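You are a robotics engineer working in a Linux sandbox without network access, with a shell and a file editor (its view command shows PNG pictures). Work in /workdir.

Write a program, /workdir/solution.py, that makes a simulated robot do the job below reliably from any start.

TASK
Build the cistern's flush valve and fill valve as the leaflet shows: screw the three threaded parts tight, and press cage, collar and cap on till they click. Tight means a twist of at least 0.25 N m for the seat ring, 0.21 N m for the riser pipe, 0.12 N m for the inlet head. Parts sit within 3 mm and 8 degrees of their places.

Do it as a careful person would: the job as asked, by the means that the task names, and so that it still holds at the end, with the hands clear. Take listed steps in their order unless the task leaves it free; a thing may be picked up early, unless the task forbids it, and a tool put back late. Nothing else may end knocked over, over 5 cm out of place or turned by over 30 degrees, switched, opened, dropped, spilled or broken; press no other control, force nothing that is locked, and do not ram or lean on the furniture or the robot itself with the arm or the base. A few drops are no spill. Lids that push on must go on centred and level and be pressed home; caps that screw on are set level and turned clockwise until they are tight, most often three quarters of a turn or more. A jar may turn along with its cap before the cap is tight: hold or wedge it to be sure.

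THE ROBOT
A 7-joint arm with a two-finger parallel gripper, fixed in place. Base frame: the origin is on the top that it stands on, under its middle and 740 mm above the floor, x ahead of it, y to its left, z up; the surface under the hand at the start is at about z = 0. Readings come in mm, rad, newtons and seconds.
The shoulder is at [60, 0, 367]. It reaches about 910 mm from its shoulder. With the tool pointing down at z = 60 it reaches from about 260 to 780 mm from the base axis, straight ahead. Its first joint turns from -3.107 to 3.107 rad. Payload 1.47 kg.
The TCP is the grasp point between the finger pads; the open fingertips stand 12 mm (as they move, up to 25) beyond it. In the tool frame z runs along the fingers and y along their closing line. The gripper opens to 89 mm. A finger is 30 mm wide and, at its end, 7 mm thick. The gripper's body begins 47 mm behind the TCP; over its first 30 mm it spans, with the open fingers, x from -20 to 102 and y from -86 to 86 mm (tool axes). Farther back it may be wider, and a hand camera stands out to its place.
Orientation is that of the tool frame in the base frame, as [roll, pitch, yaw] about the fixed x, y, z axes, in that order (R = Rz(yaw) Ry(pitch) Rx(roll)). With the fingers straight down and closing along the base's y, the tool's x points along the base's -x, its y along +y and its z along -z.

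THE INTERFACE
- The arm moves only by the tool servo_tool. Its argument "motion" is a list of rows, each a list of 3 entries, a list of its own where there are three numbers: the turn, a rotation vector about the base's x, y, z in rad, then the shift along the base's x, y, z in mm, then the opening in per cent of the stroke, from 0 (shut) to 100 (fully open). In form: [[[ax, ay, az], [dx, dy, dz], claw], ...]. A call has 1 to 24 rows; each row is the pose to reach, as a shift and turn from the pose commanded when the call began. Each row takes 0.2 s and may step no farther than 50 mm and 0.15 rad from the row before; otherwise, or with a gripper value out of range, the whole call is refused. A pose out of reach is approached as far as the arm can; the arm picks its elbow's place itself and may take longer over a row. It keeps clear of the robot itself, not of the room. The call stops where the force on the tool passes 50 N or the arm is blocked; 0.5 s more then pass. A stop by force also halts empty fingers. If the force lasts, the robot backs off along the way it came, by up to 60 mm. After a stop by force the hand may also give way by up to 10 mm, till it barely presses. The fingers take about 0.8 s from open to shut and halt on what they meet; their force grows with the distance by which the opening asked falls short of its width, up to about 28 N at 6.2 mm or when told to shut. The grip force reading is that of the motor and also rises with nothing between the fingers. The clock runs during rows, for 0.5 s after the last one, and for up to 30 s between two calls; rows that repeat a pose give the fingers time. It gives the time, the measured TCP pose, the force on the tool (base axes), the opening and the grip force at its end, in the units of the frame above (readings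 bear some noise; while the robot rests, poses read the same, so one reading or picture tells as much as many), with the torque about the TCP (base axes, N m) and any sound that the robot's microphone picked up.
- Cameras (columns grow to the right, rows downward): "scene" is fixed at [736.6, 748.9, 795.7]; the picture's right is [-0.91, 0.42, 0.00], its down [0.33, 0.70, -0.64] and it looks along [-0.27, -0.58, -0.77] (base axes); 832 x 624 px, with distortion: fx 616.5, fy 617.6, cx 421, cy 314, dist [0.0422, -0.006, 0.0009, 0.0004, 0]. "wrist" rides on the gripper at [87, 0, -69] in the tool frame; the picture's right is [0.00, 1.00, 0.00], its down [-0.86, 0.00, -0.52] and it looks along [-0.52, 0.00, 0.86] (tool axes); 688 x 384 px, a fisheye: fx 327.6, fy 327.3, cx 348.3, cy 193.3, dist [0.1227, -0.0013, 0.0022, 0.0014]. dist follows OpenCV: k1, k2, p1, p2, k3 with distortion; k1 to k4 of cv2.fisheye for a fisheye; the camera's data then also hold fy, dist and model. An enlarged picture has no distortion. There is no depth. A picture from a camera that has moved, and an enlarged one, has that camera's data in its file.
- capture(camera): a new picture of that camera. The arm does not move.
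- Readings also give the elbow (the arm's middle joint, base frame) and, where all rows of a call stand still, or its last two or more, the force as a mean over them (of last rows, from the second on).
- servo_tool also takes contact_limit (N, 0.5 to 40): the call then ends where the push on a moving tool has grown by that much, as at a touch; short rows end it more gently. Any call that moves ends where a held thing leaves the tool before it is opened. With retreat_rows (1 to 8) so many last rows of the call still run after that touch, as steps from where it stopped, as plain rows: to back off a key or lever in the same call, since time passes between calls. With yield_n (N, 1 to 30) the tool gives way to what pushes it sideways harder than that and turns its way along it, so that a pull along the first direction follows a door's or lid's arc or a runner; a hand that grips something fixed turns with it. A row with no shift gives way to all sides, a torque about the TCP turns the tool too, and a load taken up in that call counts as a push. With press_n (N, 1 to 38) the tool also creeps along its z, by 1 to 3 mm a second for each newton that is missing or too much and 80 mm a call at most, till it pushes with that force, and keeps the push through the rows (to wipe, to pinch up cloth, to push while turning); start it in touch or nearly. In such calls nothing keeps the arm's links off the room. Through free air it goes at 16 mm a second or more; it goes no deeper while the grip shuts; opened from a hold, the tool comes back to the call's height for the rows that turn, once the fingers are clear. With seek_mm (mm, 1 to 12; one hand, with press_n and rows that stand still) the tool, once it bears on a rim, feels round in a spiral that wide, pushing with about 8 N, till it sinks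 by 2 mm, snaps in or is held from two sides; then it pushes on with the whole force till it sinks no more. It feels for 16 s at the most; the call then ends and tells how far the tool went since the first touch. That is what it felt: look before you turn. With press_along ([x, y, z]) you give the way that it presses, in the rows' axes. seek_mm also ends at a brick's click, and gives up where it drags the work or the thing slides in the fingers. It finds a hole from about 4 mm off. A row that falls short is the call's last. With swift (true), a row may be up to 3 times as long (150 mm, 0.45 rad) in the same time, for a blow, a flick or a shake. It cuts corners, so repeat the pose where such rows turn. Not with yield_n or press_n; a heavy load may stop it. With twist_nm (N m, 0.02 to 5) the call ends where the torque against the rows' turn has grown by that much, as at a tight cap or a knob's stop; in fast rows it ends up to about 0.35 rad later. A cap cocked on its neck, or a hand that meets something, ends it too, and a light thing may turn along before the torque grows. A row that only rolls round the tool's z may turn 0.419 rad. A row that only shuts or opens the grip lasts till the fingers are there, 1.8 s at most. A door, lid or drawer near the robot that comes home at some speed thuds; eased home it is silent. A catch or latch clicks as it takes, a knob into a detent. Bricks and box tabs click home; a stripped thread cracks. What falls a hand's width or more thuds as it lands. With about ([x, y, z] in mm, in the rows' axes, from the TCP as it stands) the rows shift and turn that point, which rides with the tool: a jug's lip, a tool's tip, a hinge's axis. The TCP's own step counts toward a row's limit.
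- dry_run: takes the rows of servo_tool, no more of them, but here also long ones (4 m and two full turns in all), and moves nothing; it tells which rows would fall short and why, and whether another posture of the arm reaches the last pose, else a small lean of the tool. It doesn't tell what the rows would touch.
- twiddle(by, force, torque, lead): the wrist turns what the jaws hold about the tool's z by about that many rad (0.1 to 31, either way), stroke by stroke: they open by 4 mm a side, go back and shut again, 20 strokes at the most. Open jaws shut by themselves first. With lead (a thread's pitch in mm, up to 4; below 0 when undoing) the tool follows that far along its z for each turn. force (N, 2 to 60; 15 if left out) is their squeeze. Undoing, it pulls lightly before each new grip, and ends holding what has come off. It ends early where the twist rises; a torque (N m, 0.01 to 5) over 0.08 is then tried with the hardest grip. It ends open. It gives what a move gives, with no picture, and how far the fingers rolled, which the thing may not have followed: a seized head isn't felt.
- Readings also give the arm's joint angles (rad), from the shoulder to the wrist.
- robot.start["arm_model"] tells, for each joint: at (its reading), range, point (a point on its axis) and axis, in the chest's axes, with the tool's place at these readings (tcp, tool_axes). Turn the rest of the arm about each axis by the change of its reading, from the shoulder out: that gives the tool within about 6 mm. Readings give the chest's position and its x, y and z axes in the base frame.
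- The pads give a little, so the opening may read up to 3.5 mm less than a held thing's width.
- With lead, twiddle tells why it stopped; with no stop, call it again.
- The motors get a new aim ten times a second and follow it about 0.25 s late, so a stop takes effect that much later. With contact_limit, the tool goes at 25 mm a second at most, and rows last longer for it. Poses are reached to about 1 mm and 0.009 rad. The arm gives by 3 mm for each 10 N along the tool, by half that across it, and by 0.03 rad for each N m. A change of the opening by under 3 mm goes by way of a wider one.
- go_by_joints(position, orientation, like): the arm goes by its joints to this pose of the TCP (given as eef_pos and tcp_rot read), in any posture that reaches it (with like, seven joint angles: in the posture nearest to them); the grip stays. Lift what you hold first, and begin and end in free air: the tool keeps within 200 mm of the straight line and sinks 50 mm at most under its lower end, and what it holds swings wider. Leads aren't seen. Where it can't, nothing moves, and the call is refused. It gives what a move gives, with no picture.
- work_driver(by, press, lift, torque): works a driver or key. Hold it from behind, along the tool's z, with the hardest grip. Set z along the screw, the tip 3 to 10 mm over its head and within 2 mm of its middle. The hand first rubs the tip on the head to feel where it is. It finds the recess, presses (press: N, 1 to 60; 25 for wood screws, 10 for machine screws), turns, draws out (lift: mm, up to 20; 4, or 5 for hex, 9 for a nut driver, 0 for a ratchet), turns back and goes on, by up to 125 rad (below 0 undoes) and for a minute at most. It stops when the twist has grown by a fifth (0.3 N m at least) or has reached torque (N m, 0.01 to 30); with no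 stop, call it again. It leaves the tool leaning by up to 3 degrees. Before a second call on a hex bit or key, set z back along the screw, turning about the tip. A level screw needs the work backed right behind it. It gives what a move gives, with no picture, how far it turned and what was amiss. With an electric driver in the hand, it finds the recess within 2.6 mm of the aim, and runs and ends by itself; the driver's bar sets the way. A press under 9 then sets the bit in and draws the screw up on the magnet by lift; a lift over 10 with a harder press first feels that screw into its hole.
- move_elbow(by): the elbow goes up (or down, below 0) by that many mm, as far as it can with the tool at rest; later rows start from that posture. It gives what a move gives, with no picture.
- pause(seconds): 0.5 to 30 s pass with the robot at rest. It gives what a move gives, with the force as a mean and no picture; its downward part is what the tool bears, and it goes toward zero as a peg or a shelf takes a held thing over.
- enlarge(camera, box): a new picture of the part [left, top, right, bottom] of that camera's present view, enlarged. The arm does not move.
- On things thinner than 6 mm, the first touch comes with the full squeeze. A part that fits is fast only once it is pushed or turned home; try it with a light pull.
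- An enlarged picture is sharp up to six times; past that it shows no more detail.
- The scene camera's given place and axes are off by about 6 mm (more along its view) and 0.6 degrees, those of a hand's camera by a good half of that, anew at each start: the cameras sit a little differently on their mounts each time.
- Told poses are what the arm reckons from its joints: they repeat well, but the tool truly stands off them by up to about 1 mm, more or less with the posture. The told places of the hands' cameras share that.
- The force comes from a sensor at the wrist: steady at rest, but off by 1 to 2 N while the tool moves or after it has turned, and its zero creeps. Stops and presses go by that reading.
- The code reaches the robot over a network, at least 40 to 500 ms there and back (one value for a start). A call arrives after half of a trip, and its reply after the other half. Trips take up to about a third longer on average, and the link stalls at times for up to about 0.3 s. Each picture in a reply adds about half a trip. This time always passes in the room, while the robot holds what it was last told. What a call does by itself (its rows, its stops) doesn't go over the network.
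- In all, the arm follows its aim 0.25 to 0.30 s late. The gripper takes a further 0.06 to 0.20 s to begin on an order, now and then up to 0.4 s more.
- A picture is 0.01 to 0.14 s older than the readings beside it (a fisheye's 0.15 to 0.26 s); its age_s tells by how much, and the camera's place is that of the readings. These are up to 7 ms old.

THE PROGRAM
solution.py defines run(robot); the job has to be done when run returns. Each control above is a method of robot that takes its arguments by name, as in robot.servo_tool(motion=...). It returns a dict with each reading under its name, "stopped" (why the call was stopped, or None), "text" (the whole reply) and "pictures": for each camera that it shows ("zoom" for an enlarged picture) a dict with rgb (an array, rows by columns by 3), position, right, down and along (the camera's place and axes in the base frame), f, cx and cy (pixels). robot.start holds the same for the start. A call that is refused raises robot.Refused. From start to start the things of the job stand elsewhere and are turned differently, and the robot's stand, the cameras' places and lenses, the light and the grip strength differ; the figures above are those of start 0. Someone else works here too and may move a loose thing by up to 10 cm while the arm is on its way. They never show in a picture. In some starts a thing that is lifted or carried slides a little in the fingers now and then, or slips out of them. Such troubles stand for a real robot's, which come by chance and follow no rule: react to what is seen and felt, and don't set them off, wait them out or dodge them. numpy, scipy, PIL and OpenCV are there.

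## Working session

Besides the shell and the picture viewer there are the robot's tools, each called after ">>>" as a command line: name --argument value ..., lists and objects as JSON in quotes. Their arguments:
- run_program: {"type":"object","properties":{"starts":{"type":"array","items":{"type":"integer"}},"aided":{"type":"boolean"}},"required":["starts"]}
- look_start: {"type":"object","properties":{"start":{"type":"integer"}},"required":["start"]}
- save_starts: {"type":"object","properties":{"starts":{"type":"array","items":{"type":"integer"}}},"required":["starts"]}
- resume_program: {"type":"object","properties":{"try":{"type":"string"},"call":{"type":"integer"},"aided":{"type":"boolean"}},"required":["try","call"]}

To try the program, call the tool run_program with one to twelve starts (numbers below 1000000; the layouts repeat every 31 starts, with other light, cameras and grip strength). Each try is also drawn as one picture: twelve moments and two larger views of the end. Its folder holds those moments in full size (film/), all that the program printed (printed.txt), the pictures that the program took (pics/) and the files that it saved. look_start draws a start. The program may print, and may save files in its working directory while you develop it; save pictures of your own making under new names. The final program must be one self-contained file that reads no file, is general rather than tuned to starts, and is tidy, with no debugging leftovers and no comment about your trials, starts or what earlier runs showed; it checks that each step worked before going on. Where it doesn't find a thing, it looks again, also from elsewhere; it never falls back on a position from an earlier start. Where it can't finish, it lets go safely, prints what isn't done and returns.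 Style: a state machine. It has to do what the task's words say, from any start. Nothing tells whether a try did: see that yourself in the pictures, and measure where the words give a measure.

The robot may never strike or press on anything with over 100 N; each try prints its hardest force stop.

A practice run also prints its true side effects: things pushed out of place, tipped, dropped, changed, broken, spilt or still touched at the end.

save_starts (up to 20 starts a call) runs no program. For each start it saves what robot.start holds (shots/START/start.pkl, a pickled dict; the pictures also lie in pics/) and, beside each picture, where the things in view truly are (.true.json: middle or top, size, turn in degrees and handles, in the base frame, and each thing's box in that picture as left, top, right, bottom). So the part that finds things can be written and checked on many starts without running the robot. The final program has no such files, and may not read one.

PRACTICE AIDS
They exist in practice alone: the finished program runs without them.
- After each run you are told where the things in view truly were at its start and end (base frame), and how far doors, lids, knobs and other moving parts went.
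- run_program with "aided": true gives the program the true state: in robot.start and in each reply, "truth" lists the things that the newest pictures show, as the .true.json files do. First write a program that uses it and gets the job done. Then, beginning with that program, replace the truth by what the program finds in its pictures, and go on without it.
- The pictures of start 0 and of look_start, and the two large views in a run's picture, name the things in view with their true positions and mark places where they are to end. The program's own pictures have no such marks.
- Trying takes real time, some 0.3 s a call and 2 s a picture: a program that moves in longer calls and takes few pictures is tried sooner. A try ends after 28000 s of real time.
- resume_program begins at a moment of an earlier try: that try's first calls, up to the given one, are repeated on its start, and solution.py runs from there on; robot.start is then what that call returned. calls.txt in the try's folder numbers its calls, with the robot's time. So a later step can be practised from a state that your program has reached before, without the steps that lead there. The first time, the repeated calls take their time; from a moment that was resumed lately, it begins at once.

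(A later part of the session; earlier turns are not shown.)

```bash
cd /workdir && cat src/80_job.py
```

```text
# ---------------------------------------------------------------------------------------- the job

class State(Enum):
    FIND_BASE = auto()
    SURVEY = auto()
    DECIDE = auto()
    SEARCH = auto()
    MAKE_ROOM = auto()
    PICK = auto()
    SET_DOWN = auto()
    MOUNT = auto()
    SCREW = auto()
    UNSCREW = auto()
    PRESS = auto()
    CHECK = auto()
    RECOVER = auto()
    GIVE_UP = auto()
    FINISH = auto()
    END = auto()


MOST_VISITS = 40
MOST_SETBACKS = 12
PRESSES = (4, 7, 11, 16)
RETRY_OFFSETS = ((0, 0), (0, 0), (1, 0), (-1, 0), (0, 1), (0, -1))


class Job:
    """The state machine: each state is the method of the same name, and returns the next state."""

    def __init__(self, robot):
        self.robot, self.arm = robot, Arm(robot)
        self.bench = Bench(self.arm)
        self.lookout = Lookout(self.bench)
        self.steps = list(STEPS)
        self.calibrated = self.surveyed = self.tight = False
        self.target = None
        self.visits, self.fetches = Counter(), Counter()
        self.failed_grips = []

    @property
    def step(self):
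        return self.steps[0]

    def run(self, state=State.DECIDE):
        while state is not State.END:
            self.visits[state] += 1
            note("=====", state.name, self.steps and self.step.part.name, self.target and self.target.name, job=self, state=state)
            try:
                if self.visits[state] > MOST_VISITS:
                    raise Setback("no headway is being made")
                state = getattr(self, state.name.lower())()
            except (Setback, self.robot.Refused) as trouble:
                print(f"Setback: {trouble}.")
                state = self.after_setback(state)
        for step in self.steps:
            print(f"Not done: the {step.part.name}.")
        if not self.steps:
            print("Both valves are built.")

    def after_setback(self, state):
        if self.visits[State.GIVE_UP]:
            return State.FINISH if state is State.GIVE_UP else State.END
        return State.RECOVER if self.visits[State.RECOVER] < MOST_SETBACKS else State.GIVE_UP

    # Getting to know the table

    def find_base(self):
        self.bench.base = None
        if not (self.lookout.spot_base("scene") or self.lookout.spot_base("wrist")):
            swing = 0.5 * (-1) ** self.visits[State.FIND_BASE] * (self.visits[State.FIND_BASE] // 2 % 3)
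            self.bench.travel(Pose.from_polar([380, swing, 430, 1.5, 0, 0]))
            raise Setback("the base was not seen")
        self.lookout.calibrate_from_high()
        self.calibrated = True
        return State.DECIDE

    def survey(self):
        self.lookout.search(PARTS)
        self.lookout.calibrate_from_near()
        self.surveyed = True
        return State.DECIDE

    def search(self):
        if not self.lookout.search([self.target]):
            if self.visits[State.RECOVER] > 3:
                print(f"The {self.target.name} is nowhere to be seen.")
                return State.GIVE_UP
            raise Setback(f"the {self.target.name} was not found")
        return State.DECIDE

    def decide(self):
        held = self.arm.held
        if not self.surveyed:
            return State.SURVEY if self.calibrated else State.FIND_BASE
        if not self.steps:
            return State.FINISH
        if held:
            ready = held.shape is self.step.part and held.lean > np.pi - UPRIGHT
            return State.MOUNT if ready else State.SET_DOWN
        if self.step.part in self.bench.mounted:
            return State.CHECK
        self.target = self.awkward_part() or self.step.part
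        self.fetches[self.target] += 1
        return State.PICK if self.target in self.bench.loose else State.SEARCH

    def awkward_part(self):
        """A part that should first be stood elsewhere, while the valves are still low; or None."""
        bench = self.bench
        grips = {shape: best_grip(thing, bench.obstacles([thing])) for shape, thing in bench.loose.items()
                 if self.fetches[shape] < 3 and bench.is_awkward(thing)}
        return min(grips, key=lambda shape: grips[shape].cost if grips[shape] else np.inf, default=None)

    # Taking and putting down

    def plan_grip(self, earlier=None):
        """The best grip on the target that the arm can reach, or None."""
        def bias(grip):
            return 25 * sum(map(grip.resembles, self.failed_grips)) - 8 * bool(earlier and grip.resembles(earlier))

        thing = self.bench.loose[self.target]
        for _ in range(20):
            grip = best_grip(thing, self.bench.obstacles([thing]), bias)
            note("grip", grip and (grip.pose.polar(), np.arcsin(grip.pose.rotation[2, 0]), grip.pose.to_tool(thing).middle[0], grip.slants_in, grip.gap([o for o in self.bench.obstacles([thing]) if o.highest > thing.lowest + 3]), grip.opening, grip.cost))
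            if not grip or self.arm.forearm_twist > 1.9 or self.arm.can_reach(self.bench.route_to(grip.hover) + [grip.pose]):
                return grip
            self.failed_grips += [grip] * 8
        return None

    def pick(self):
        """Looks at the target from over it till the plan holds, then takes it."""
        bench, grip = self.bench, self.plan_grip()
        if grip:
            zones = [zone for zone in bench.zones() if hand_clearances([grip.hover], grip.opening, [zone])[0] < 0]
            if zones:
                self.arm.set_claw(grip.opening)
                bench.travel(grip.above(max(zone.highest for zone in zones) + 12))
                self.lookout.refresh(grip.thing.middle)
                grip = self.plan_grip(grip)
        for _ in range(5):
            if not grip:
                return State.MAKE_ROOM
            self.arm.set_claw(grip.opening)
            bench.travel(grip.hover)
            self.lookout.inspect(self.target)
            earlier, grip = grip, self.plan_grip(grip)
            if grip and grip.resembles(earlier) and np.linalg.norm(grip.pose.position - earlier.pose.position) < 12:
                self.take(grip)
                return State.DECIDE
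        raise Setback(f"the {self.target.name} does not keep its place")

    def take(self, grip):
        arm, shape = self.arm, grip.thing.shape
        self.failed_grips.append(grip)
        arm.move(grip.above(grip.thing.highest + 9), 10)
        if arm.feel([(grip.pose, 4)], 4) and np.linalg.norm(arm.pose.position - grip.pose.position) > 2.5:
            arm.move(grip.hover, 10)
            raise Setback(f"the fingers met something on their way to the {shape.name}")
        arm.open_to(0)
        note("gripped", arm.opening, grip.width, arm.reply["grasp_force"], arm.reply["ft_force"], arm.pose.position - grip.pose.position)
        if not grip.width - 7 < arm.opening < 2 * shape.radius + 3:
            arm.open_to(grip.opening)
            arm.move(grip.hover, 10)
            raise Setback(f"the fingers did not shut on the {shape.name}")
        self.failed_grips.pop()
        arm.held, arm.held_width = between_fingers(arm.pose, self.bench.loose.pop(shape)), arm.opening
        arm.move(grip.lifted, 10)

    def make_room(self):
        """The target cannot be taken: looks at it again, and then moves a neighbour away."""
        bench = self.bench
        self.arm.set_claw(STROKE)
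        bench.travel(bench.outlook(bench.loose[self.target].middle, 200, aside=50))
        self.lookout.inspect(self.target)
        if self.plan_grip():
            return State.PICK
        blocked = bench.loose[self.target]
        for thing in sorted(bench.loose.values(), key=lambda t: blocked.distance(t.middle) - t.highest / 3):
            if thing is not blocked and blocked.distance(thing.middle) < 150 and best_grip(thing, bench.obstacles([thing])):
                self.target = thing.shape
                return State.PICK
        raise Setback(f"the hand cannot get at the {self.target.name}")

    def set_down(self):
        """Puts the held part on a free place, upright if the hand can turn that far."""
        arm, bench = self.arm, self.bench
        self.lookout.measure_held()
        pose = best_resting_pose(arm.held, arm.opening, bench.free_spots(), bench.obstacles() + bench.to_come(),
                                 arm.aim.position)
        if not pose:
            raise Setback(f"there is no place for the {arm.held.shape.name}")
        bench.travel(pose.shifted(35 * UP))
        planned = pose.to_world(arm.held)
        self.lookout.measure_held()
        pose = pose.turned(turn_between(pose.to_world(arm.held).axis, planned.axis), planned.middle)
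        pose = pose.shifted(-min(pose.to_world(arm.held).lowest, lowest_of_hand(pose, arm.opening) - 1) * UP)
        arm.move(pose.shifted(20 * UP), 10)
        arm.feel([(pose.shifted(4 * UP), 3), (pose.shifted(-0.8 * UP), 1)], 3)
        thing = arm.pose.to_world(arm.held)
        note("set down", thing.middle, thing.axis, thing.lowest, arm.reply["ft_force"])
        grip = max((Grip(thing, arm.aim, arm.opening, arm.opening + 16, slants_in=way) for way in (False, True)),
                   key=lambda option: min(option.gap(bench.obstacles() + [thing]), 4))
        bench.loose[thing.shape] = thing
        arm.open_to(grip.opening)
        arm.move(grip.hover, 10)
        return State.DECIDE

    # Putting a part on its valve

    def on_valve(self, step, z):
        return at_height(self.bench.mounted[step.stub].middle, z)

    def roll_gaps(self, step, pose_at, width):
        """For each roll, the hand's gap to all but the valve at which it works; pose_at gives a pose for a yaw."""
        bench, azimuth = self.bench, bearing(self.on_valve(step, 0) - SHOULDER)
        poses = [pose_at(azimuth + roll).shifted(z * UP) for roll in ROLLS for z in (0, 30, 60, 100)]
        return hand_clearances(poses, width, bench.obstacles([bench.base, *bench.valve(step.stub)])).reshape(-1, 4).min(1)

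    def roomy_yaw(self, step, pose_at, width, wish):
        """A yaw for work at a valve, near the wished roll where there is room."""
        merits = np.minimum(self.roll_gaps(step, pose_at, width), 25) - roll_cost(ROLLS) - 4 * np.abs(ROLLS - wish)
        return bearing(self.on_valve(step, 0) - SHOULDER) + ROLLS[merits.argmax()]

    def carrying(self, foot, yaw):
        """The pose that holds the part upright with its foot at this point."""
        held, rotation = self.arm.held, facing(yaw)
        rotation = turn_between(rotation @ held.axis, UP) @ rotation
        return Pose(foot - rotation @ held.foot, rotation)

    def mount(self):
        """Lines the held part up with its guide, both seen in the same look, and lowers it by touch."""
        arm, bench, step = self.arm, self.bench, self.step
        attempt = (self.visits[State.MOUNT] - 1) % len(RETRY_OFFSETS)
        guide, top = bench.mounted[step.guide], max(t.highest for t in bench.valve(step.stub))
        wish = 1.5 if step.twist else (arm.roll, -1.2, 1.2)[attempt % 3]
        yaw = self.roomy_yaw(step, partial(self.carrying, self.on_valve(step, step.rest)), step.width + 12, wish)
        bench.travel(self.carrying(self.on_valve(step, top + 20) - 20 * heading(yaw), yaw))
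        if not self.lookout.measure_held() and attempt < 2 or arm.held.lean < np.pi - UPRIGHT:
            return State.SET_DOWN
        mouth = self.lookout.measure_guide(guide) + [*RETRY_OFFSETS[attempt], 0]
        over = self.carrying(at_height(mouth, top + 5), yaw)
        arm.move(over.shifted(8 * UP), 12)
        arm.move(over, 4)
        self.lower(mouth, yaw, top + 5)
        foot = arm.pose.to_world(arm.held).foot
        note("lowered", foot - at_height(mouth, step.rest), arm.reply["stopped"], arm.reply["ft_force"], dict(arm.heard))
        if arm.reply["stopped"] and foot[2] > mouth[2] - step.sink:
            arm.rise(top + 12 - foot[2], 8)
            raise Setback(f"the {step.part.name} did not go on")
        self.tight = False
        if step.twist:
            return State.SCREW
        bench.mounted[step.part] = bench.home_of(step)
        arm.open_to(step.width + 12)
        self.clear_valve(step)
        return State.CHECK

    def lower(self, mouth, yaw, start):
        """Lowers the part as far as it and the hand can go; a guide that is loose is drawn to the valve's axis."""
        arm, step = self.arm, self.step
        end = self.on_valve(step, 0) if step.guide in (SEAL, TUBE) else mouth
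        heights = np.arange(step.rest + (THREAD_LENGTH - 1.2 if step.twist else -0.5), start, 0.5)
        gaps = hand_clearances([self.carrying(at_height(end, z), yaw) for z in heights], arm.opening,
                               [self.bench.base, *self.bench.valve(step.stub)])
        lowest = heights[np.argmax(gaps > (2 if step.part is FLUSH_FLOAT else 0))]
        feet = [at_height(point, max(z, lowest))
                for point, z in ((mouth, mouth[2] - 0.67 * step.sink), (end, mouth[2] - 0.9 * step.sink), (end, lowest))]
        note("lower to", lowest - step.rest)
        arm.feel([(self.carrying(foot, yaw), np.clip((start - lowest) / 35, 1.2, 3)) for foot in feet], 4)

    def clear_valve(self, step):
        """Draws the open hand straight up, off the valve."""
        arm, top = self.arm, max(t.highest for t in self.bench.valve(step.stub))
        arm.rise(max(top + 28 - lowest_of_hand(arm.aim, arm.opening), 0), 12)

    # Screwing

    def round_part(self, yaw):
        """The pose with the fingers round the threaded part, where it is now."""
        step = self.step
        return Pose(self.on_valve(step, self.bench.mounted[step.part].foot[2] + step.grasp + tip_depth(step.width)),
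                    facing(yaw))

    def stroke_ends(self):
        """The least and the greatest roll between which the hand can turn freely."""
        gaps = self.roll_gaps(self.step, self.round_part, self.step.width + 10)
        free = np.flatnonzero((gaps > 10) & (np.abs(ROLLS) < 1.9))
        longest = max(np.split(free, np.flatnonzero(np.diff(free) > 1) + 1), key=len)
        note("sector", gaps.round(), longest)
        if len(longest) < 3:
            raise Setback(f"there is no room to turn the {self.step.part.name}")
        return ROLLS[longest[[0, -1]]]

    def regrip(self, roll):
        """Takes a new hold on the threaded part, at this roll."""
        arm, step = self.arm, self.step
        azimuth = bearing(self.on_valve(step, 0) - SHOULDER)
        arm.open_to(step.width + 9)
        pose = self.round_part(azimuth + arm.roll)
        if np.linalg.norm(pose.position - arm.aim.position) > 16:
            pose = self.round_part(azimuth + roll)
            self.bench.travel(pose.shifted((step.part.height - step.grasp + 15) * UP))
            arm.feel([(pose, 4)], 4)
        else:
            if np.linalg.norm(pose.position - arm.aim.position) > 0.5 or np.linalg.norm(pose.turn_to(arm.aim)) > 0.008:
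                arm.move(pose, 4)
            arm.spin(arm.roll - roll, 0.4)
        arm.open_to(0)

    def advance_thread(self, angle):
        """Notes how far down the thread a turn has taken the part."""
        step, mounted = self.step, self.bench.mounted
        z = np.clip(mounted[step.part].foot[2] - angle * THREAD_LEAD, step.rest, step.rest + THREAD_LENGTH)
        mounted[step.part] = Thing.standing(step.part, self.on_valve(step, 0), z)

    def start_thread(self):
        """The first turn, in the grip that brought the part, goes round the part's own axis."""
        arm, step = self.arm, self.step
        foot = arm.aim.to_world(arm.held).foot
        self.bench.mounted[step.part] = Thing.standing(step.part, foot, step.rest + THREAD_LENGTH)
        arm.held = None
        angles = np.arange(0.14, max(arm.roll - self.stroke_ends()[0], 0.3), 0.14)
        arm.follow([arm.aim.turned(turn(-angle * UP), foot).shifted(-angle * THREAD_LEAD * UP) for angle in angles],
                   twist_nm=RUNNING_TWIST)
        note("first stroke", short(arm))
        self.advance_thread(angles[-1])

    def screw(self):
        """Turns the part stroke by stroke till the twist rises, and then tight."""
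        arm, step = self.arm, self.step
        if arm.held:
            self.start_thread()
        least, most = self.stroke_ends()
        turned = 0.0
        while not self.tight and turned < 1.3 * THREAD_LENGTH / THREAD_LEAD:
            self.regrip(most)
            sink = min((most - least) * THREAD_LEAD, self.bench.mounted[step.part].foot[2] - step.rest)
            resists = arm.spin(most - least, 0.3, sink, twist_nm=RUNNING_TWIST)
            note("stroke", most - arm.roll, short(arm))
            turned += max(most - arm.roll, 1.0)
            self.advance_thread(most - arm.roll)
            if resists:
                self.regrip(min(most, max(arm.roll, least + 1.3)))
                self.tight = arm.spin(min(0.9, arm.roll - least), 0.05, twist_nm=1.1 * step.twist)
                note("tighten", self.tight, short(arm))
                arm.spin(0.25, 0.05)
                note("tighten on", short(arm))
        arm.open_to(step.width + 12)
        self.clear_valve(step)
        return State.CHECK

    def unscrew(self):
        """Backs a part off that has jammed on its thread, so that it can be set on anew."""
        arm, step, bench = self.arm, self.step, self.bench
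        least, most = self.stroke_ends()
        angle = (step.rest + THREAD_LENGTH + 1.5 - bench.mounted[step.part].foot[2]) / THREAD_LEAD
        for _ in range(int(max(angle, 0) / (most - least)) + 1):
            self.regrip(least)
            arm.spin(least - most, 0.3, (least - most) * THREAD_LEAD)
            self.advance_thread(least - most)
        arm.open_to(step.width + 12)
        self.clear_valve(step)
        bench.loose[step.part] = bench.mounted.pop(step.part)
        return State.DECIDE

    # Pressing home and checking

    @property
    def click_steps(self):
        return [step for step in STEPS if step.clicks and step.part in self.bench.mounted]

    @property
    def all_clicked(self):
        return self.arm.heard["snap"] - self.arm.heard["pop"] >= len(self.click_steps)

    def press(self):
        """Presses on the newest part, each time harder, and on older ones if one was heard to pop off."""
        force = PRESSES[(self.visits[State.PRESS] - 1) % len(PRESSES)]
        self.press_on(self.step, force)
        for step in self.click_steps:
            if step is not self.step and self.arm.heard["pop"] and not self.all_clicked:
                self.press_on(step, force)
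        return State.CHECK

    def press_on(self, step, force):
        """Presses with both fingertips; the hand leans where the valve's top would meet its palm."""
        arm, bench = self.arm, self.bench
        thing, depth = bench.mounted[step.part], tip_depth(step.straddle)
        top = max(t.highest for t in bench.valve(step.stub))
        leaning = top - thing.highest > PALM_DEPTH + depth - 6

        def touching(yaw):
            rotation = facing(yaw, -0.6 * leaning)
            return Pose(self.on_valve(step, step.rest + step.part.height) - rotation @ [15 * leaning, 0, depth], rotation)

        pose = touching(self.roomy_yaw(step, touching, step.straddle, arm.roll))
        proud = thing.highest - step.rest - step.part.height
        arm.set_claw(step.straddle)
        bench.travel(pose.shifted((top - thing.highest + proud + 15) * UP))
        arm.feel([(pose.shifted((proud + 4) * UP), 4), (pose.shifted(-(1.5 + 0.35 * force) * UP), 0.8)], force)
        note("pressed", step.part.name, force, arm.pose.position - pose.position, short(arm), dict(arm.heard))
        self.clear_valve(step)

    def look_at_newest(self):
        """The newest part as it sits on its valve, seen from up to three sides; None if it is not there."""
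        arm, bench, step = self.arm, self.bench, self.step
        top = max(t.highest for t in bench.valve(step.stub))
        best = None
        for wish in (None, -1.2, 1.2):
            over = self.on_valve(step, top + 52)
            if wish is not None or np.linalg.norm(arm.aim.position - over) > 12:
                arm.set_claw(step.width + 12)
                bench.travel(bench.outlook(over, over[2], (wish or 0) + np.radians([-30, 0, 30])))
            seen = self.lookout.measure_mounted(bench.mounted[step.part])
            if seen and self.is_home(seen):
                return seen
            if seen and (not best or seen.quality > best.quality):
                best = seen
            if best and best.quality > 0.75:
                break
        return best

    def is_home(self, seen, slack=0.0):
        off = seen.middle - self.on_valve(self.step, self.step.rest + seen.shape.height / 2)
        return np.hypot(off[0], off[1]) < 2.5 and -2.5 < off[2] < 2.0 + slack and seen.lean < 0.1

    def check(self):
        """Goes on to the next step only if the part is seen in its place, and is tight or has clicked."""
        bench, step = self.bench, self.step
        seen = self.look_at_newest()
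        if not seen:
            bench.last_seen[step.part] = bench.mounted.pop(step.part).middle
            raise Setback(f"the {step.part.name} is not on its valve")
        fast = self.tight if step.twist else self.all_clicked or not step.clicks
        if self.is_home(seen) and fast:
            bench.mounted[step.part] = bench.home_of(step)
            print(f"The {step.part.name} is in place.")
            self.steps.pop(0)
            self.visits.clear()
            return State.DECIDE
        bench.mounted[step.part] = seen
        if step.twist:
            sound = self.is_home(seen) or not self.tight and self.is_home(seen, THREAD_LENGTH) and self.visits[State.SCREW] % 2
            return State.SCREW if sound else State.UNSCREW
        return State.PRESS

    # Setbacks and the end

    def recover(self):
        """Lets things come to rest, and frees the hand."""
        arm, bench = self.arm, self.bench
        if self.target in bench.missing:
            bench.last_seen[self.target] = arm.pose.position
        arm.act("pause", seconds=1.5)
        arm.check_hold()
        if not arm.held and arm.claw == 0:
            arm.open_to(arm.opening + 12)
        arm.feel([(arm.aim.shifted(20 * UP), 5)], 10)
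        return State.DECIDE

    def give_up(self):
        if self.arm.held:
            self.set_down()
        return State.FINISH

    def finish(self):
        if self.calibrated:
            self.lookout.stand_back()
        return State.END


def run(robot):
    Job(robot).run()
```

```bash
cd /workdir && cat src/00_head.py src/10_parts.py src/20_vision.py
```

```text
"""Builds a cistern's flush valve and fill valve in the order of the leaflet.

Every part is a solid of revolution. It is found by its colour and its rims, measured again in the
fingers, set on its valve by touch, and looked at once more in its place. Units: mm, rad, N, N m.
"""
from collections import Counter
from dataclasses import dataclass, replace
from enum import Enum, auto
from functools import cache, cached_property, partial
from itertools import product

import cv2
import numpy as np
from scipy.optimize import least_squares
from scipy.spatial.transform import Rotation

UP = np.array([0.0, 0.0, 1.0])


def unit(v):
    return v / np.maximum(np.linalg.norm(v, axis=-1, keepdims=True), 1e-12)


def turn(vector):
    return Rotation.from_rotvec(vector).as_matrix()


def turn_between(a, b):
    """The shortest turn that takes direction a to direction b."""
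    normal = np.cross(a, b)
    return turn(unit(normal) * np.arctan2(np.linalg.norm(normal), a @ b))


def angle_between(a, b):
    return float(np.arctan2(np.linalg.norm(np.cross(a, b)), a @ b))


def heading(angle):
    return np.array([np.cos(angle), np.sin(angle), 0.0])


def bearing(v):
    return float(np.arctan2(v[1], v[0]))


def wrap(angle):
    return (angle + np.pi) % (2 * np.pi) - np.pi


def level_distance(a, b):
    return float(np.hypot(a[0] - b[0], a[1] - b[1]))


def at_height(point, z):
    return np.array([point[0], point[1], z], float)


def frame_about(axis):
    """Three axes as columns, the last of them the given one."""
    first = unit(np.cross(UP if abs(axis[2]) < 0.7 else [0.0, 1.0, 0.0], axis))
    return np.column_stack([first, np.cross(axis, first), axis])


# ---------------------------------------------------------------------------------------- shapes

class Shape:
    """A solid of revolution, given by the corners (radius, height) of its section."""

    def __init__(self, name, colour, section, reversible=False):
        self.name, self.colour, self.reversible = name, colour, reversible
        self.section = np.array(section, float)
        self.radius, self.height = self.section.max(0)
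        self.size = float(np.hypot(2 * self.radius, self.height))
        corners = np.where(self.section == 0, [-1, 0], self.section) * 10 + [0, 5]
        cells = np.zeros((int(self.height * 10) + 12, int(self.radius * 10) + 12), np.uint8)
        cv2.fillPoly(cells, [corners.round().astype(np.int32)], 1)
        self.cells = cv2.erode(cells, np.ones((5, 5), np.uint8)).astype(bool)

    def sides(self):
        return zip(self.section, np.roll(self.section, -1, 0))

    def holds(self, points):
        """Which points, in the shape's own axes, lie inside its material."""
        row = np.clip(points[..., 2] * 10 + 5.5, 0, self.cells.shape[0] - 1)
        column = np.minimum(np.hypot(points[..., 0], points[..., 1]) * 10 + 0.5, self.cells.shape[1] - 1)
        return self.cells[row.astype(int), column.astype(int)]

    def depth_below_middle(self, axis):
        radii, heights = self.section.T
        return float((radii * np.hypot(axis[0], axis[1]) + (self.height / 2 - heights) * axis[2]).max())

    def lying_slopes(self):
        """How steeply the axis rises when the shape lies on one of the long sides of its hull."""
        hull = cv2.convexHull(self.section.astype(np.float32))[:, 0].astype(float)
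        steps = np.roll(hull, -1, 0) - hull
        return [np.arctan2(dr, dz) for dr, dz in steps if dz > 0.3 * self.height]


@dataclass(eq=False)
class Thing:
    """A shape at a place: its middle, and the direction from its foot to its top."""
    shape: Shape
    middle: np.ndarray
    axis: np.ndarray
    quality: float = 0.0

    @staticmethod
    def standing(shape, point, foot_z=0.0):
        return Thing(shape, at_height(point, foot_z + shape.height / 2), UP)

    def point(self, height):
        return self.middle + self.axis * (height - self.shape.height / 2)

    @property
    def foot(self):
        return self.point(0.0)

    @property
    def top(self):
        return self.point(self.shape.height)

    @property
    def lowest(self):
        return self.middle[2] - self.shape.depth_below_middle(self.axis)

    @property
    def highest(self):
        return self.middle[2] + self.shape.depth_below_middle(-self.axis)

    @property
    def lean(self):
        return angle_between(self.axis, UP)

    def moved(self, shift, rotation=np.eye(3)):
        return Thing(self.shape, rotation @ self.middle + shift, rotation @ self.axis, self.quality)

    def pivoted(self, rotation, pivot):
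        return self.moved(pivot - rotation @ pivot, rotation)

    def revolve(self, radii, heights, angles):
        local = np.stack(np.broadcast_arrays(radii * np.cos(angles), radii * np.sin(angles), heights), -1)
        return local.reshape(-1, 3) @ frame_about(self.axis).T + self.foot

    def hides(self, points, eye):
        frame = frame_about(self.axis)
        start, way = (points - self.foot) @ frame, unit(eye - points) @ frame
        skip = np.maximum(((self.middle - points) @ frame * way).sum(1) - self.shape.size / 2, 0.0)
        steps = skip[:, None] + np.arange(0.4, self.shape.size, max(0.6, self.shape.size / 120))
        return self.shape.holds(start[:, None] + way[:, None] * steps[..., None]).any(1)

    def edges(self, eye, spacing):
        """Points and tangents of the rims and flanks that can be seen from the eye."""
        local = (eye - self.foot) @ frame_about(self.axis)
        away = np.hypot(local[0], local[1])
        points, tangents = [], []
        for (r, z), (next_r, next_z) in self.shape.sides():
            if r == 0:
                continue
            rim = self.revolve(r, z, np.linspace(0, 2 * np.pi, int(2 * np.pi * r / spacing) + 4, False))
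            points.append(rim)
            tangents.append(np.cross(self.axis, rim - self.foot) / r)
            if next_r == r and next_z - z > 2.5 and away > r:
                grazing = bearing(local) + np.array([[-1], [1]]) * np.arccos(r / away)
                flank = self.revolve(r, np.arange(z + 0.5, next_z, 0.7 * spacing), grazing)
                points.append(flank)
                tangents.append(np.tile(self.axis, (len(flank), 1)))
        points, tangents = np.concatenate(points), np.concatenate(tangents)
        seen = ~self.hides(points, eye)
        return points[seen], tangents[seen]

    def distance(self, points):
        """From points to the outside of the thing, its bore counted as filled."""
        along = (points - self.foot) @ self.axis
        across = np.sqrt(np.maximum(((points - self.foot) ** 2).sum(-1) - along ** 2, 0.0))
        nearest = np.inf
        for (r, z), (next_r, next_z) in self.shape.sides():
            if next_z - z > 2.5:
                low = 0.0 if z < 2.5 else z
                high = self.shape.height if next_z > self.shape.height - 2.5 else next_z
                gaps = np.stack([across - max(r, next_r), np.maximum(low - along, along - high)], -1)
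                nearest = np.minimum(nearest, signed_length(gaps))
        return nearest


@dataclass(eq=False)
class Block:
    """A box: its middle, its axes as columns and half of its size."""
    middle: np.ndarray
    axes: np.ndarray
    half: tuple

    @property
    def highest(self):
        return self.middle[2] + np.abs(self.axes[2]) @ self.half

    def distance(self, points):
        return signed_length(np.abs((points - self.middle) @ self.axes) - self.half)

    def hides(self, points, eye):
        start, way = (points - self.middle) @ self.axes, (eye - points) @ self.axes + 1e-9
        one, other = (-np.array(self.half) - start) / way, (self.half - start) / way
        enter, leave = np.minimum(one, other).max(1), np.maximum(one, other).min(1)
        return (enter < leave) & (leave > 0) & (enter < 1)


def signed_length(gaps):
    return np.linalg.norm(np.maximum(gaps, 0.0), axis=-1) + np.minimum(gaps.max(-1), 0.0)


GASKET = Shape("outlet gasket", "black", [
    (22.5, 0), (28.5, 0), (28.5, 8), (22.5, 8), (21.5, 7), (21.5, 1)], reversible=True)
WASHER = Shape("inlet washer", "black", [
    (9.5, 0), (14.9, 0), (14.9, 8), (9.5, 8), (8.5, 7), (8.5, 1)], reversible=True)
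SEAT = Shape("seat ring", "grey", [
    (22.4, 0), (27.8, 0), (27.8, 18), (24.4, 18), (24.4, 27.2), (23.6, 28), (22.4, 28), (21.4, 27),
    (21.4, 18), (13.4, 18), (13.4, 15), (21.4, 15), (21.4, 1)])
RISER = Shape("riser pipe", "grey", [
    (9.3, 0), (15.2, 0), (15.2, 20.5), (10, 20.5), (10, 55), (15, 55), (15, 58), (10, 58), (10, 133),
    (9, 134), (7.2, 134), (6.2, 133), (6.2, 19), (8.3, 19), (8.3, 1)])
SEAL = Shape("flush seal", "red", [
    (13.5, 0), (20.5, 0), (20.5, 7), (13.5, 7), (12.5, 6), (12.5, 1)], reversible=True)
FILL_FLOAT = Shape("fill float", "blue", [
    (12.2, 0), (24, 0), (26, 2), (26, 42), (24, 44), (12.2, 44), (10.7, 42.5), (10.7, 1.5)], reversible=True)
TUBE = Shape("overflow tube", "white", [
    (9, 0), (10.8, 0), (12, 1.2), (12, 10), (19, 10), (19, 14), (12.5, 14), (12.5, 46), (16, 46),
    (16, 49), (12.5, 49), (12.5, 149), (11.5, 150), (9, 150)])
FILTER = Shape("inlet filter", "yellow", [
    (0, 0), (4.4, 0), (5.65, 1.25), (5.65, 20), (8.5, 20), (8.5, 28), (7.5, 29), (0, 29)])
FLUSH_FLOAT = Shape("flush float", "green", [
    (14.3, 0), (19.5, 0), (20.5, 1), (20.5, 25), (19.5, 26), (14.3, 26), (13.1, 24.8), (13.1, 1.2)],
    reversible=True)
HEAD = Shape("inlet head", "white", [
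    (11.7, 0), (19, 0), (19, 28), (17, 28), (17, 36.2), (16.2, 37), (15.1, 37), (14.3, 36.2), (14.3, 28),
    (3.9, 28), (3.9, 25.5), (10.5, 25.5), (10.5, 1.2)])
CAGE = Shape("guide cage", "teal", [
    (25.8, 0), (28, 0), (28, 91.5), (26.5, 93), (13.4, 93), (13.4, 90), (24.8, 88), (24.8, 1)])
DIAPHRAGM = Shape("diaphragm", "orange", [
    (0, 0), (12.9, 0), (13.7, 0.8), (13.7, 4.5), (6, 4.5), (6, 15), (5, 16), (0, 16)])
COLLAR = Shape("overflow collar", "blue", [
    (13.9, 0), (15.9, 0), (15.9, 13), (20, 13), (20, 28), (17, 28), (17, 16), (9.5, 16), (9.5, 10.5),
    (12.9, 10.5), (12.9, 1)])
CAP = Shape("head cap", "green", [
    (18.4, 0), (20.5, 0), (20.5, 19), (18.5, 21), (0, 21), (0, 17), (17.4, 17), (17.4, 1)])
OUTLET = Shape("outlet", "white", [(16.95, 0.7), (20.7, 0.7), (20.7, 20.6), (19.7, 21.5), (16.95, 21.5)])
INLET = Shape("inlet", "yellow", [(4.2, 0.7), (7.9, 0.7), (7.9, 22), (6.75, 23.4), (4.2, 23.4)])
PARTS = [GASKET, WASHER, SEAT, RISER, SEAL, FILL_FLOAT, TUBE, FILTER, FLUSH_FLOAT, HEAD, CAGE, DIAPHRAGM, COLLAR, CAP]
FLOOR_Z = 30.0
PEG_BLOCK_Z = 14.0


# ---------------------------------------------------------------------------------------- seeing

# Hue (middle and half width, degrees), saturation and brightness (1 is the table's) of each paint,
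# in a picture that is balanced so that the table has TABLE_COLOUR.
PAINTS = {
    "red": (2, 12, 0.48, 1.0, 0.2, 9), "orange": (19, 9, 0.67, 1.0, 0.25, 9),
    "yellow": (44, 11, 0.6, 1.0, 0.3, 9), "green": (112, 32, 0.3, 1.0, 0.12, 9),
    "teal": (176, 22, 0.3, 1.0, 0.12, 9), "blue": (217, 17, 0.35, 1.0, 0.12, 9),
    "black": (0, 180, 0.0, 0.5, 0.0, 0.45), "grey": (0, 180, 0.0, 0.19, 0.35, 1.05),
    "white": (0, 180, 0.0, 0.22, 0.8, 9), "wood": (27, 8, 0.45, 0.8, 0.3, 9),
}
TABLE_COLOUR = np.array([165.0, 148.0, 115.0])
DIRECTIONS = 8


class View:
    """A picture with its camera. mount corrects the told place: a shift and a turn in camera axes."""

    def __init__(self, picture, mount=np.zeros(6), balance=np.ones(3)):
        self.picture, self.balance = picture, balance
        self.rgb = np.asarray(picture["rgb"], np.float32)
        self.extent = np.array(self.rgb.shape[1::-1])
        self.focal = np.array([picture["f"], picture.get("fy", picture["f"])])
        self.centre = np.array([picture["cx"], picture["cy"]])
        self.remount(mount)

    def remount(self, mount):
        axes = np.array([self.picture[name] for name in ("right", "down", "along")], float)
        self.eye = self.picture["position"] + mount[:3] @ axes
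        self.axes = turn(mount[3:]) @ axes
        self.smaller = {}

    def shrunk(self, factor):
        factor = 2 ** (round(4 * np.log2(factor)) / 4)
        if factor not in self.smaller:
            picture = dict(self.picture, rgb=cv2.resize(self.rgb, None, None, factor, factor, cv2.INTER_AREA))
            view = self.smaller[factor] = View(picture, balance=self.balance)
            view.eye, view.axes = self.eye, self.axes
            view.focal, view.centre = self.focal * factor, (self.centre + 0.5) * factor - 0.5
        return self.smaller[factor]

    def spread(self, angle):
        """How far from the picture's centre, in focal lengths, a ray at this angle falls."""
        model, k = self.picture.get("model"), self.picture.get("dist")
        if model == "fisheye":
            return angle * np.polyval([*k[::-1], 1.0], angle ** 2)
        slope = np.tan(np.minimum(angle, 1.0 if model == "radial" else 1.5))
        return slope * np.polyval([k[4], k[1], k[0], 1.0], slope ** 2) if model == "radial" else slope

    def project(self, points):
        local = (points - self.eye) @ self.axes.T
        angle = np.arctan2(np.hypot(local[..., 0], local[..., 1]), local[..., 2])
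        return unit(local[..., :2]) * self.spread(angle)[..., None] * self.focal + self.centre

    def meet(self, pixels, z):
        """Where the rays of these pixels reach the height z."""
        offset = (pixels - self.centre) / self.focal
        angles = np.linspace(0, 1.5, 1500)
        angle = np.interp(np.linalg.norm(offset, axis=-1, keepdims=True), self.spread(angles), angles)
        rays = np.concatenate([unit(offset) * np.sin(angle), np.cos(angle)], -1) @ self.axes
        return self.eye + rays * (z - self.eye[2]) / np.minimum(rays[..., 2:], -1e-3)

    def scale(self, point):
        return self.focal[0] / np.linalg.norm(point - self.eye)

    def shows(self, pixels, margin=2):
        return ((pixels >= margin) & (pixels < self.extent - 1 - margin)).all(-1)

    def sample(self, image, points):
        """The image's values at these points; NaN outside the picture."""
        pixels = self.project(points)
        column, row = np.moveaxis(np.clip(pixels.round().astype(int), 0, self.extent - 1), -1, 0)
        values = image[row, column].astype(float)
        values[~self.shows(pixels)] = np.nan
        return values

    def table_balance(self, point):
        """The gains that give the table round this point its usual hue."""
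        grid = np.mgrid[-240:241:8, -240:241:8, 0:1].reshape(3, -1).T + at_height(point, 0)
        colours = self.sample(cv2.blur(self.rgb, (3, 3)), grid) + 1.0
        tints = np.log(colours / colours[:, 1:2])[np.isfinite(colours[:, 0])]
        usual = np.median(tints, 0)
        for _ in range(4):
            off = np.linalg.norm(tints - usual, axis=1)
            usual = np.median(tints[off <= np.median(off)], 0)
        return TABLE_COLOUR / TABLE_COLOUR[1] / np.exp(usual)

    @cached_property
    def hsv(self):
        hue, saturation, value = cv2.split(cv2.cvtColor(
            cv2.GaussianBlur(self.rgb, (0, 0), 0.7) * self.balance.astype(np.float32), cv2.COLOR_RGB2HSV))
        table = (np.abs(hue - 40) < 12) & (np.abs(saturation - 0.31) < 0.07)
        return hue, saturation, value / max(np.median(value[table] if table.mean() > 0.05 else value), 1.0)

    def paint(self, colour):
        middle, width, dull, vivid, dark, bright = PAINTS[colour]
        hue, saturation, value = self.hsv
        return ((np.abs((hue - middle + 180) % 360 - 180) <= width) & (saturation >= dull)
                & (saturation <= vivid) & (value >= dark) & (value <= bright)).astype(np.float32)

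    @cached_property
    def gradients(self):
        smooth = cv2.GaussianBlur(np.log(self.rgb + 25), (0, 0), 0.9)
        return cv2.Sobel(smooth, cv2.CV_32F, 1, 0) / 8, cv2.Sobel(smooth, cv2.CV_32F, 0, 1) / 8

    @cached_property
    def edge_maps(self):
        """For each direction of an edge's normal, how surely such an edge passes each pixel."""
        gx, gy = self.gradients
        cosine, sine = (gx * gx - gy * gy).sum(2), 2 * (gx * gy).sum(2)
        strength = np.hypot(cosine, sine) ** 0.5
        ridge = strength / (cv2.dilate(strength, np.ones((3, 3), np.uint8)) + 1e-6)
        sure = np.clip((strength - 0.01) / 0.03, 0, 1) * np.clip(2 * ridge - 0.5, 0, 1)
        doubled = np.arctan2(sine, cosine)
        return [sure * np.clip(1.7 - np.abs(wrap(doubled - 2 * np.pi * k / DIRECTIONS)) * 1.6, 0, 1)
                for k in range(DIRECTIONS)]

    def outline(self, thing, spacing, screens=()):
        """The thing's visible edges: points, their pixels and their normals in the picture."""
        points, tangents = thing.edges(self.eye, spacing)
        for screen in screens:
            seen = ~screen.hides(points, self.eye)
            points, tangents = points[seen], tangents[seen]
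        pixels = self.project(points)
        return points, pixels, unit(self.project(points + 0.02 * tangents) - pixels)[:, ::-1] * [1, -1]

    def silhouette(self, thing):
        """Pixels that the thing covers, and pixels just beside it."""
        radii, heights = thing.shape.section.T[..., None]
        rims = self.project(thing.revolve(radii, heights, np.linspace(0, 2 * np.pi, 17))).reshape(-1, 17, 2)
        corner = rims.min((0, 1)).astype(int) - 8
        rims = ((rims - corner) * 16).astype(np.int32)
        mask = np.zeros(rims.max((0, 1))[::-1] // 16 + 8, np.uint8)
        for rim, following in zip(rims, np.roll(rims, -1, 0)):
            for quad in np.stack([rim[:-1], rim[1:], following[1:], following[:-1]], 1):
                cv2.fillConvexPoly(mask, quad, 1, cv2.LINE_8, 4)
        beside = cv2.dilate(mask, np.ones((9, 9), np.uint8)) - cv2.dilate(mask, np.ones((3, 3), np.uint8))
        groups = [np.argwhere(m)[:, ::-1] + corner for m in (mask, beside)]
        return [g[(np.arange(60) * 0.618 % 1 * len(g)).astype(int)] for g in groups]

    def nearest_edges(self, pixels, normals, reach):
        """How far along its normal each pixel has an edge, and whether it has one."""
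        offsets = np.arange(-np.ceil(reach) - 1, np.ceil(reach) + 1.1, 0.5)
        places = (pixels[:, None] + offsets[:, None] * normals[:, None]).astype(np.float32)
        gx, gy = (cv2.remap(g, places, None, cv2.INTER_LINEAR) for g in self.gradients)
        nx, ny = normals.T[..., None, None]
        strength = np.linalg.norm(gx * nx + gy * ny, axis=2)
        before, here, after = strength[:, :-4], strength[:, 2:-2], strength[:, 4:]
        peak = ((here > strength[:, 1:-3]) & (here >= strength[:, 3:-1]) & (here > 0.018)
                & (here > 2.5 * np.linalg.norm(gx * ny - gy * nx, axis=2)[:, 2:-2]))
        exact = offsets[2:-2] + np.clip((before - after) / (2 * (before - 2 * here + after) - 1e-9), -0.5, 0.5)
        best = (peak * np.sqrt(here) * np.exp(-(1.5 * exact / reach) ** 2)).argmax(1)
        return exact[np.arange(len(best)), best], peak.any(1)


def slide_template(view, thing, reach, screens=(), paint=None):
    """Slides the thing's picture by up to reach pixels; returns the best score and its shift."""
    scale = view.scale(thing.middle)
    _, pixels, normals = view.outline(thing, max(2.0 / scale, thing.shape.size / 40), screens)
    if len(pixels) < 8:
        return 0.0, np.zeros(2)
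    side = 2 * reach + 1

    def mean_over(images, places):
        total = np.zeros((side, side), np.float32)
        for image, (left, top) in zip(images, places.round().astype(int) - reach):
            window = image[max(top, 0):max(top + side, 0), max(left, 0):max(left + side, 0)]
            row, column = max(-top, 0), max(-left, 0)
            total[row:row + window.shape[0], column:column + window.shape[1]] += window
        return total / len(places)

    bins = (np.arctan2(normals[:, 1], normals[:, 0]) / np.pi * DIRECTIONS).round().astype(int) % DIRECTIONS
    score = mean_over([view.edge_maps[k] for k in bins], pixels)
    if paint is not None:
        inside, beside = (mean_over([paint] * len(group), group) for group in view.silhouette(thing))
        score *= np.clip(inside * 1.8, 0, 1) * (1 - 0.5 * beside)
    row, column = np.unravel_index(cv2.GaussianBlur(score, (0, 0), 0.7).argmax(), score.shape)
    return float(score[row, column]), np.array([column, row], float) - reach


def fallen_axes(shape):
    """The ways in which the axis of a part that has fallen over may point."""
    count = 72 if shape.height > 80 else 24
    slopes = shape.lying_slopes() + ([0.7, 1.1] if shape.height < 22 else [])
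    lying = [heading(angle) * np.cos(slope) + UP * np.sin(slope)
             for slope in slopes for angle in np.linspace(0, 2 * np.pi, count, False)]
    return lying if shape.reversible else lying + [-UP]


def scan(view, shape, axes, floor=0.0, admit=lambda point: True, cell=48):
    """The likeliest places of a shape on a level surface, anywhere in the view, the best first."""
    paint = view.paint(shape.colour)
    cover = cv2.boxFilter(paint, -1, (cell + 16, cell + 16), normalize=False)
    pixels = np.mgrid[cell // 3:view.extent[0]:cell, cell // 3:view.extent[1]:cell].reshape(2, -1).T
    found = []
    for pixel, point in zip(pixels, view.meet(pixels, shape.radius)):
        painted = cover[pixel[1], pixel[0]]
        if not admit(point) or not 40 * view.scale(point) ** 2 < painted:
            continue
        tries = []
        for axis in axes:
            z = floor + shape.depth_below_middle(axis)
            score, shift = slide_template(view, Thing(shape, view.meet(pixel, z), axis), cell // 2 + 2, paint=paint)
            tries.append(Thing(shape, view.meet(pixel + shift, z), axis, score))
        for thing in sorted(tries, key=lambda t: -t.quality)[:3]:
            if thing.quality > 0.12:
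                score, shift = slide_template(view, thing, 4, paint=paint)
                middle = view.meet(view.project(thing.middle) + shift, thing.middle[2])
                found.append(Thing(shape, middle, thing.axis, score))
    distinct = []
    for thing in sorted(found, key=lambda t: -t.quality):
        if admit(thing.middle) and all(level_distance(thing.middle, t.middle) > shape.size / 2 for t in distinct):
            distinct.append(thing)
    return distinct


def home_in(view, thing, reach, screens=(), by_colour=True):
    """Shifts a thing on its level, by up to reach mm, to where it suits the picture best."""
    small = view.shrunk(min(1.0, max(70 / thing.shape.size, 1.0) / view.scale(thing.middle)))
    paint = small.paint(thing.shape.colour) if by_colour else None
    score, shift = slide_template(small, thing, int(reach * small.scale(thing.middle)) + 1, screens, paint)
    return Thing(thing.shape, small.meet(small.project(thing.middle) + shift, thing.middle[2]), thing.axis, score)


def edge_pairs(view, thing, reach, screens=()):
    """The thing's edge points that have a picture edge within reach mm, with that edge and its normal;
    and the share of all its edge points that lie right on one."""
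    scale = view.scale(thing.middle)
    points, pixels, normals = view.outline(thing, max(1.5 / scale, thing.shape.radius / 14), screens)
    total, shown = len(points), view.shows(pixels)
    points, pixels, normals = points[shown], pixels[shown], normals[shown]
    if len(points) < 12:
        return points[:0], pixels[:0], normals[:0], 0.0
    offsets, found = view.nearest_edges(pixels, normals, max(reach * scale, 1.5))
    share = (found & (np.abs(offsets) < max(0.2 * scale, 0.8))).sum() / max(len(points), 0.7 * total)
    return points[found], (pixels + offsets[:, None] * normals)[found], normals[found], float(share)


def softened(errors):
    """Residuals whose squares grow only logarithmically, so that stray edges count for little."""
    return np.sign(errors) * np.sqrt(np.log1p(errors ** 2))


def fit(view, start, shift_doubt, lean_doubt, screens=(), axes=np.eye(3)):
    """Fits a thing to the picture's edges. The doubts tell how far it may be from the start along and
    about the given axes."""
    doubts = np.concatenate([np.broadcast_to(shift_doubt, 3), np.broadcast_to(lean_doubt, 3)])
    thing, scale = start, view.scale(start.middle)
    for reach in (2.0, 1.2, 0.7, 0.4, 0.3):
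        points, edges, normals, _ = edge_pairs(view, thing, reach, screens)
        if len(points) < 12:
            return Thing(start.shape, start.middle, start.axis)
        noise = max(0.3 * reach, 0.4 / scale)
        weight = np.sqrt(60 / max(len(points), 60))
        offset = np.concatenate([(thing.middle - start.middle) @ axes, np.cross(start.axis, thing.axis) @ axes])

        def residuals(x):
            step = x * doubts
            moved = (points - thing.middle) @ turn(axes @ step[3:]).T + thing.middle + axes @ step[:3]
            errors = ((view.project(moved) - edges) * normals).sum(1) / scale
            return np.concatenate([weight * softened(errors / noise), x + offset / doubts])

        step = least_squares(residuals, np.zeros(6), method="lm", max_nfev=80).x * doubts
        thing = Thing(thing.shape, thing.middle + axes @ step[:3], turn(axes @ step[3:]) @ thing.axis)
    thing.quality = edge_pairs(view, thing, 0.3, screens)[3]
    return thing
```

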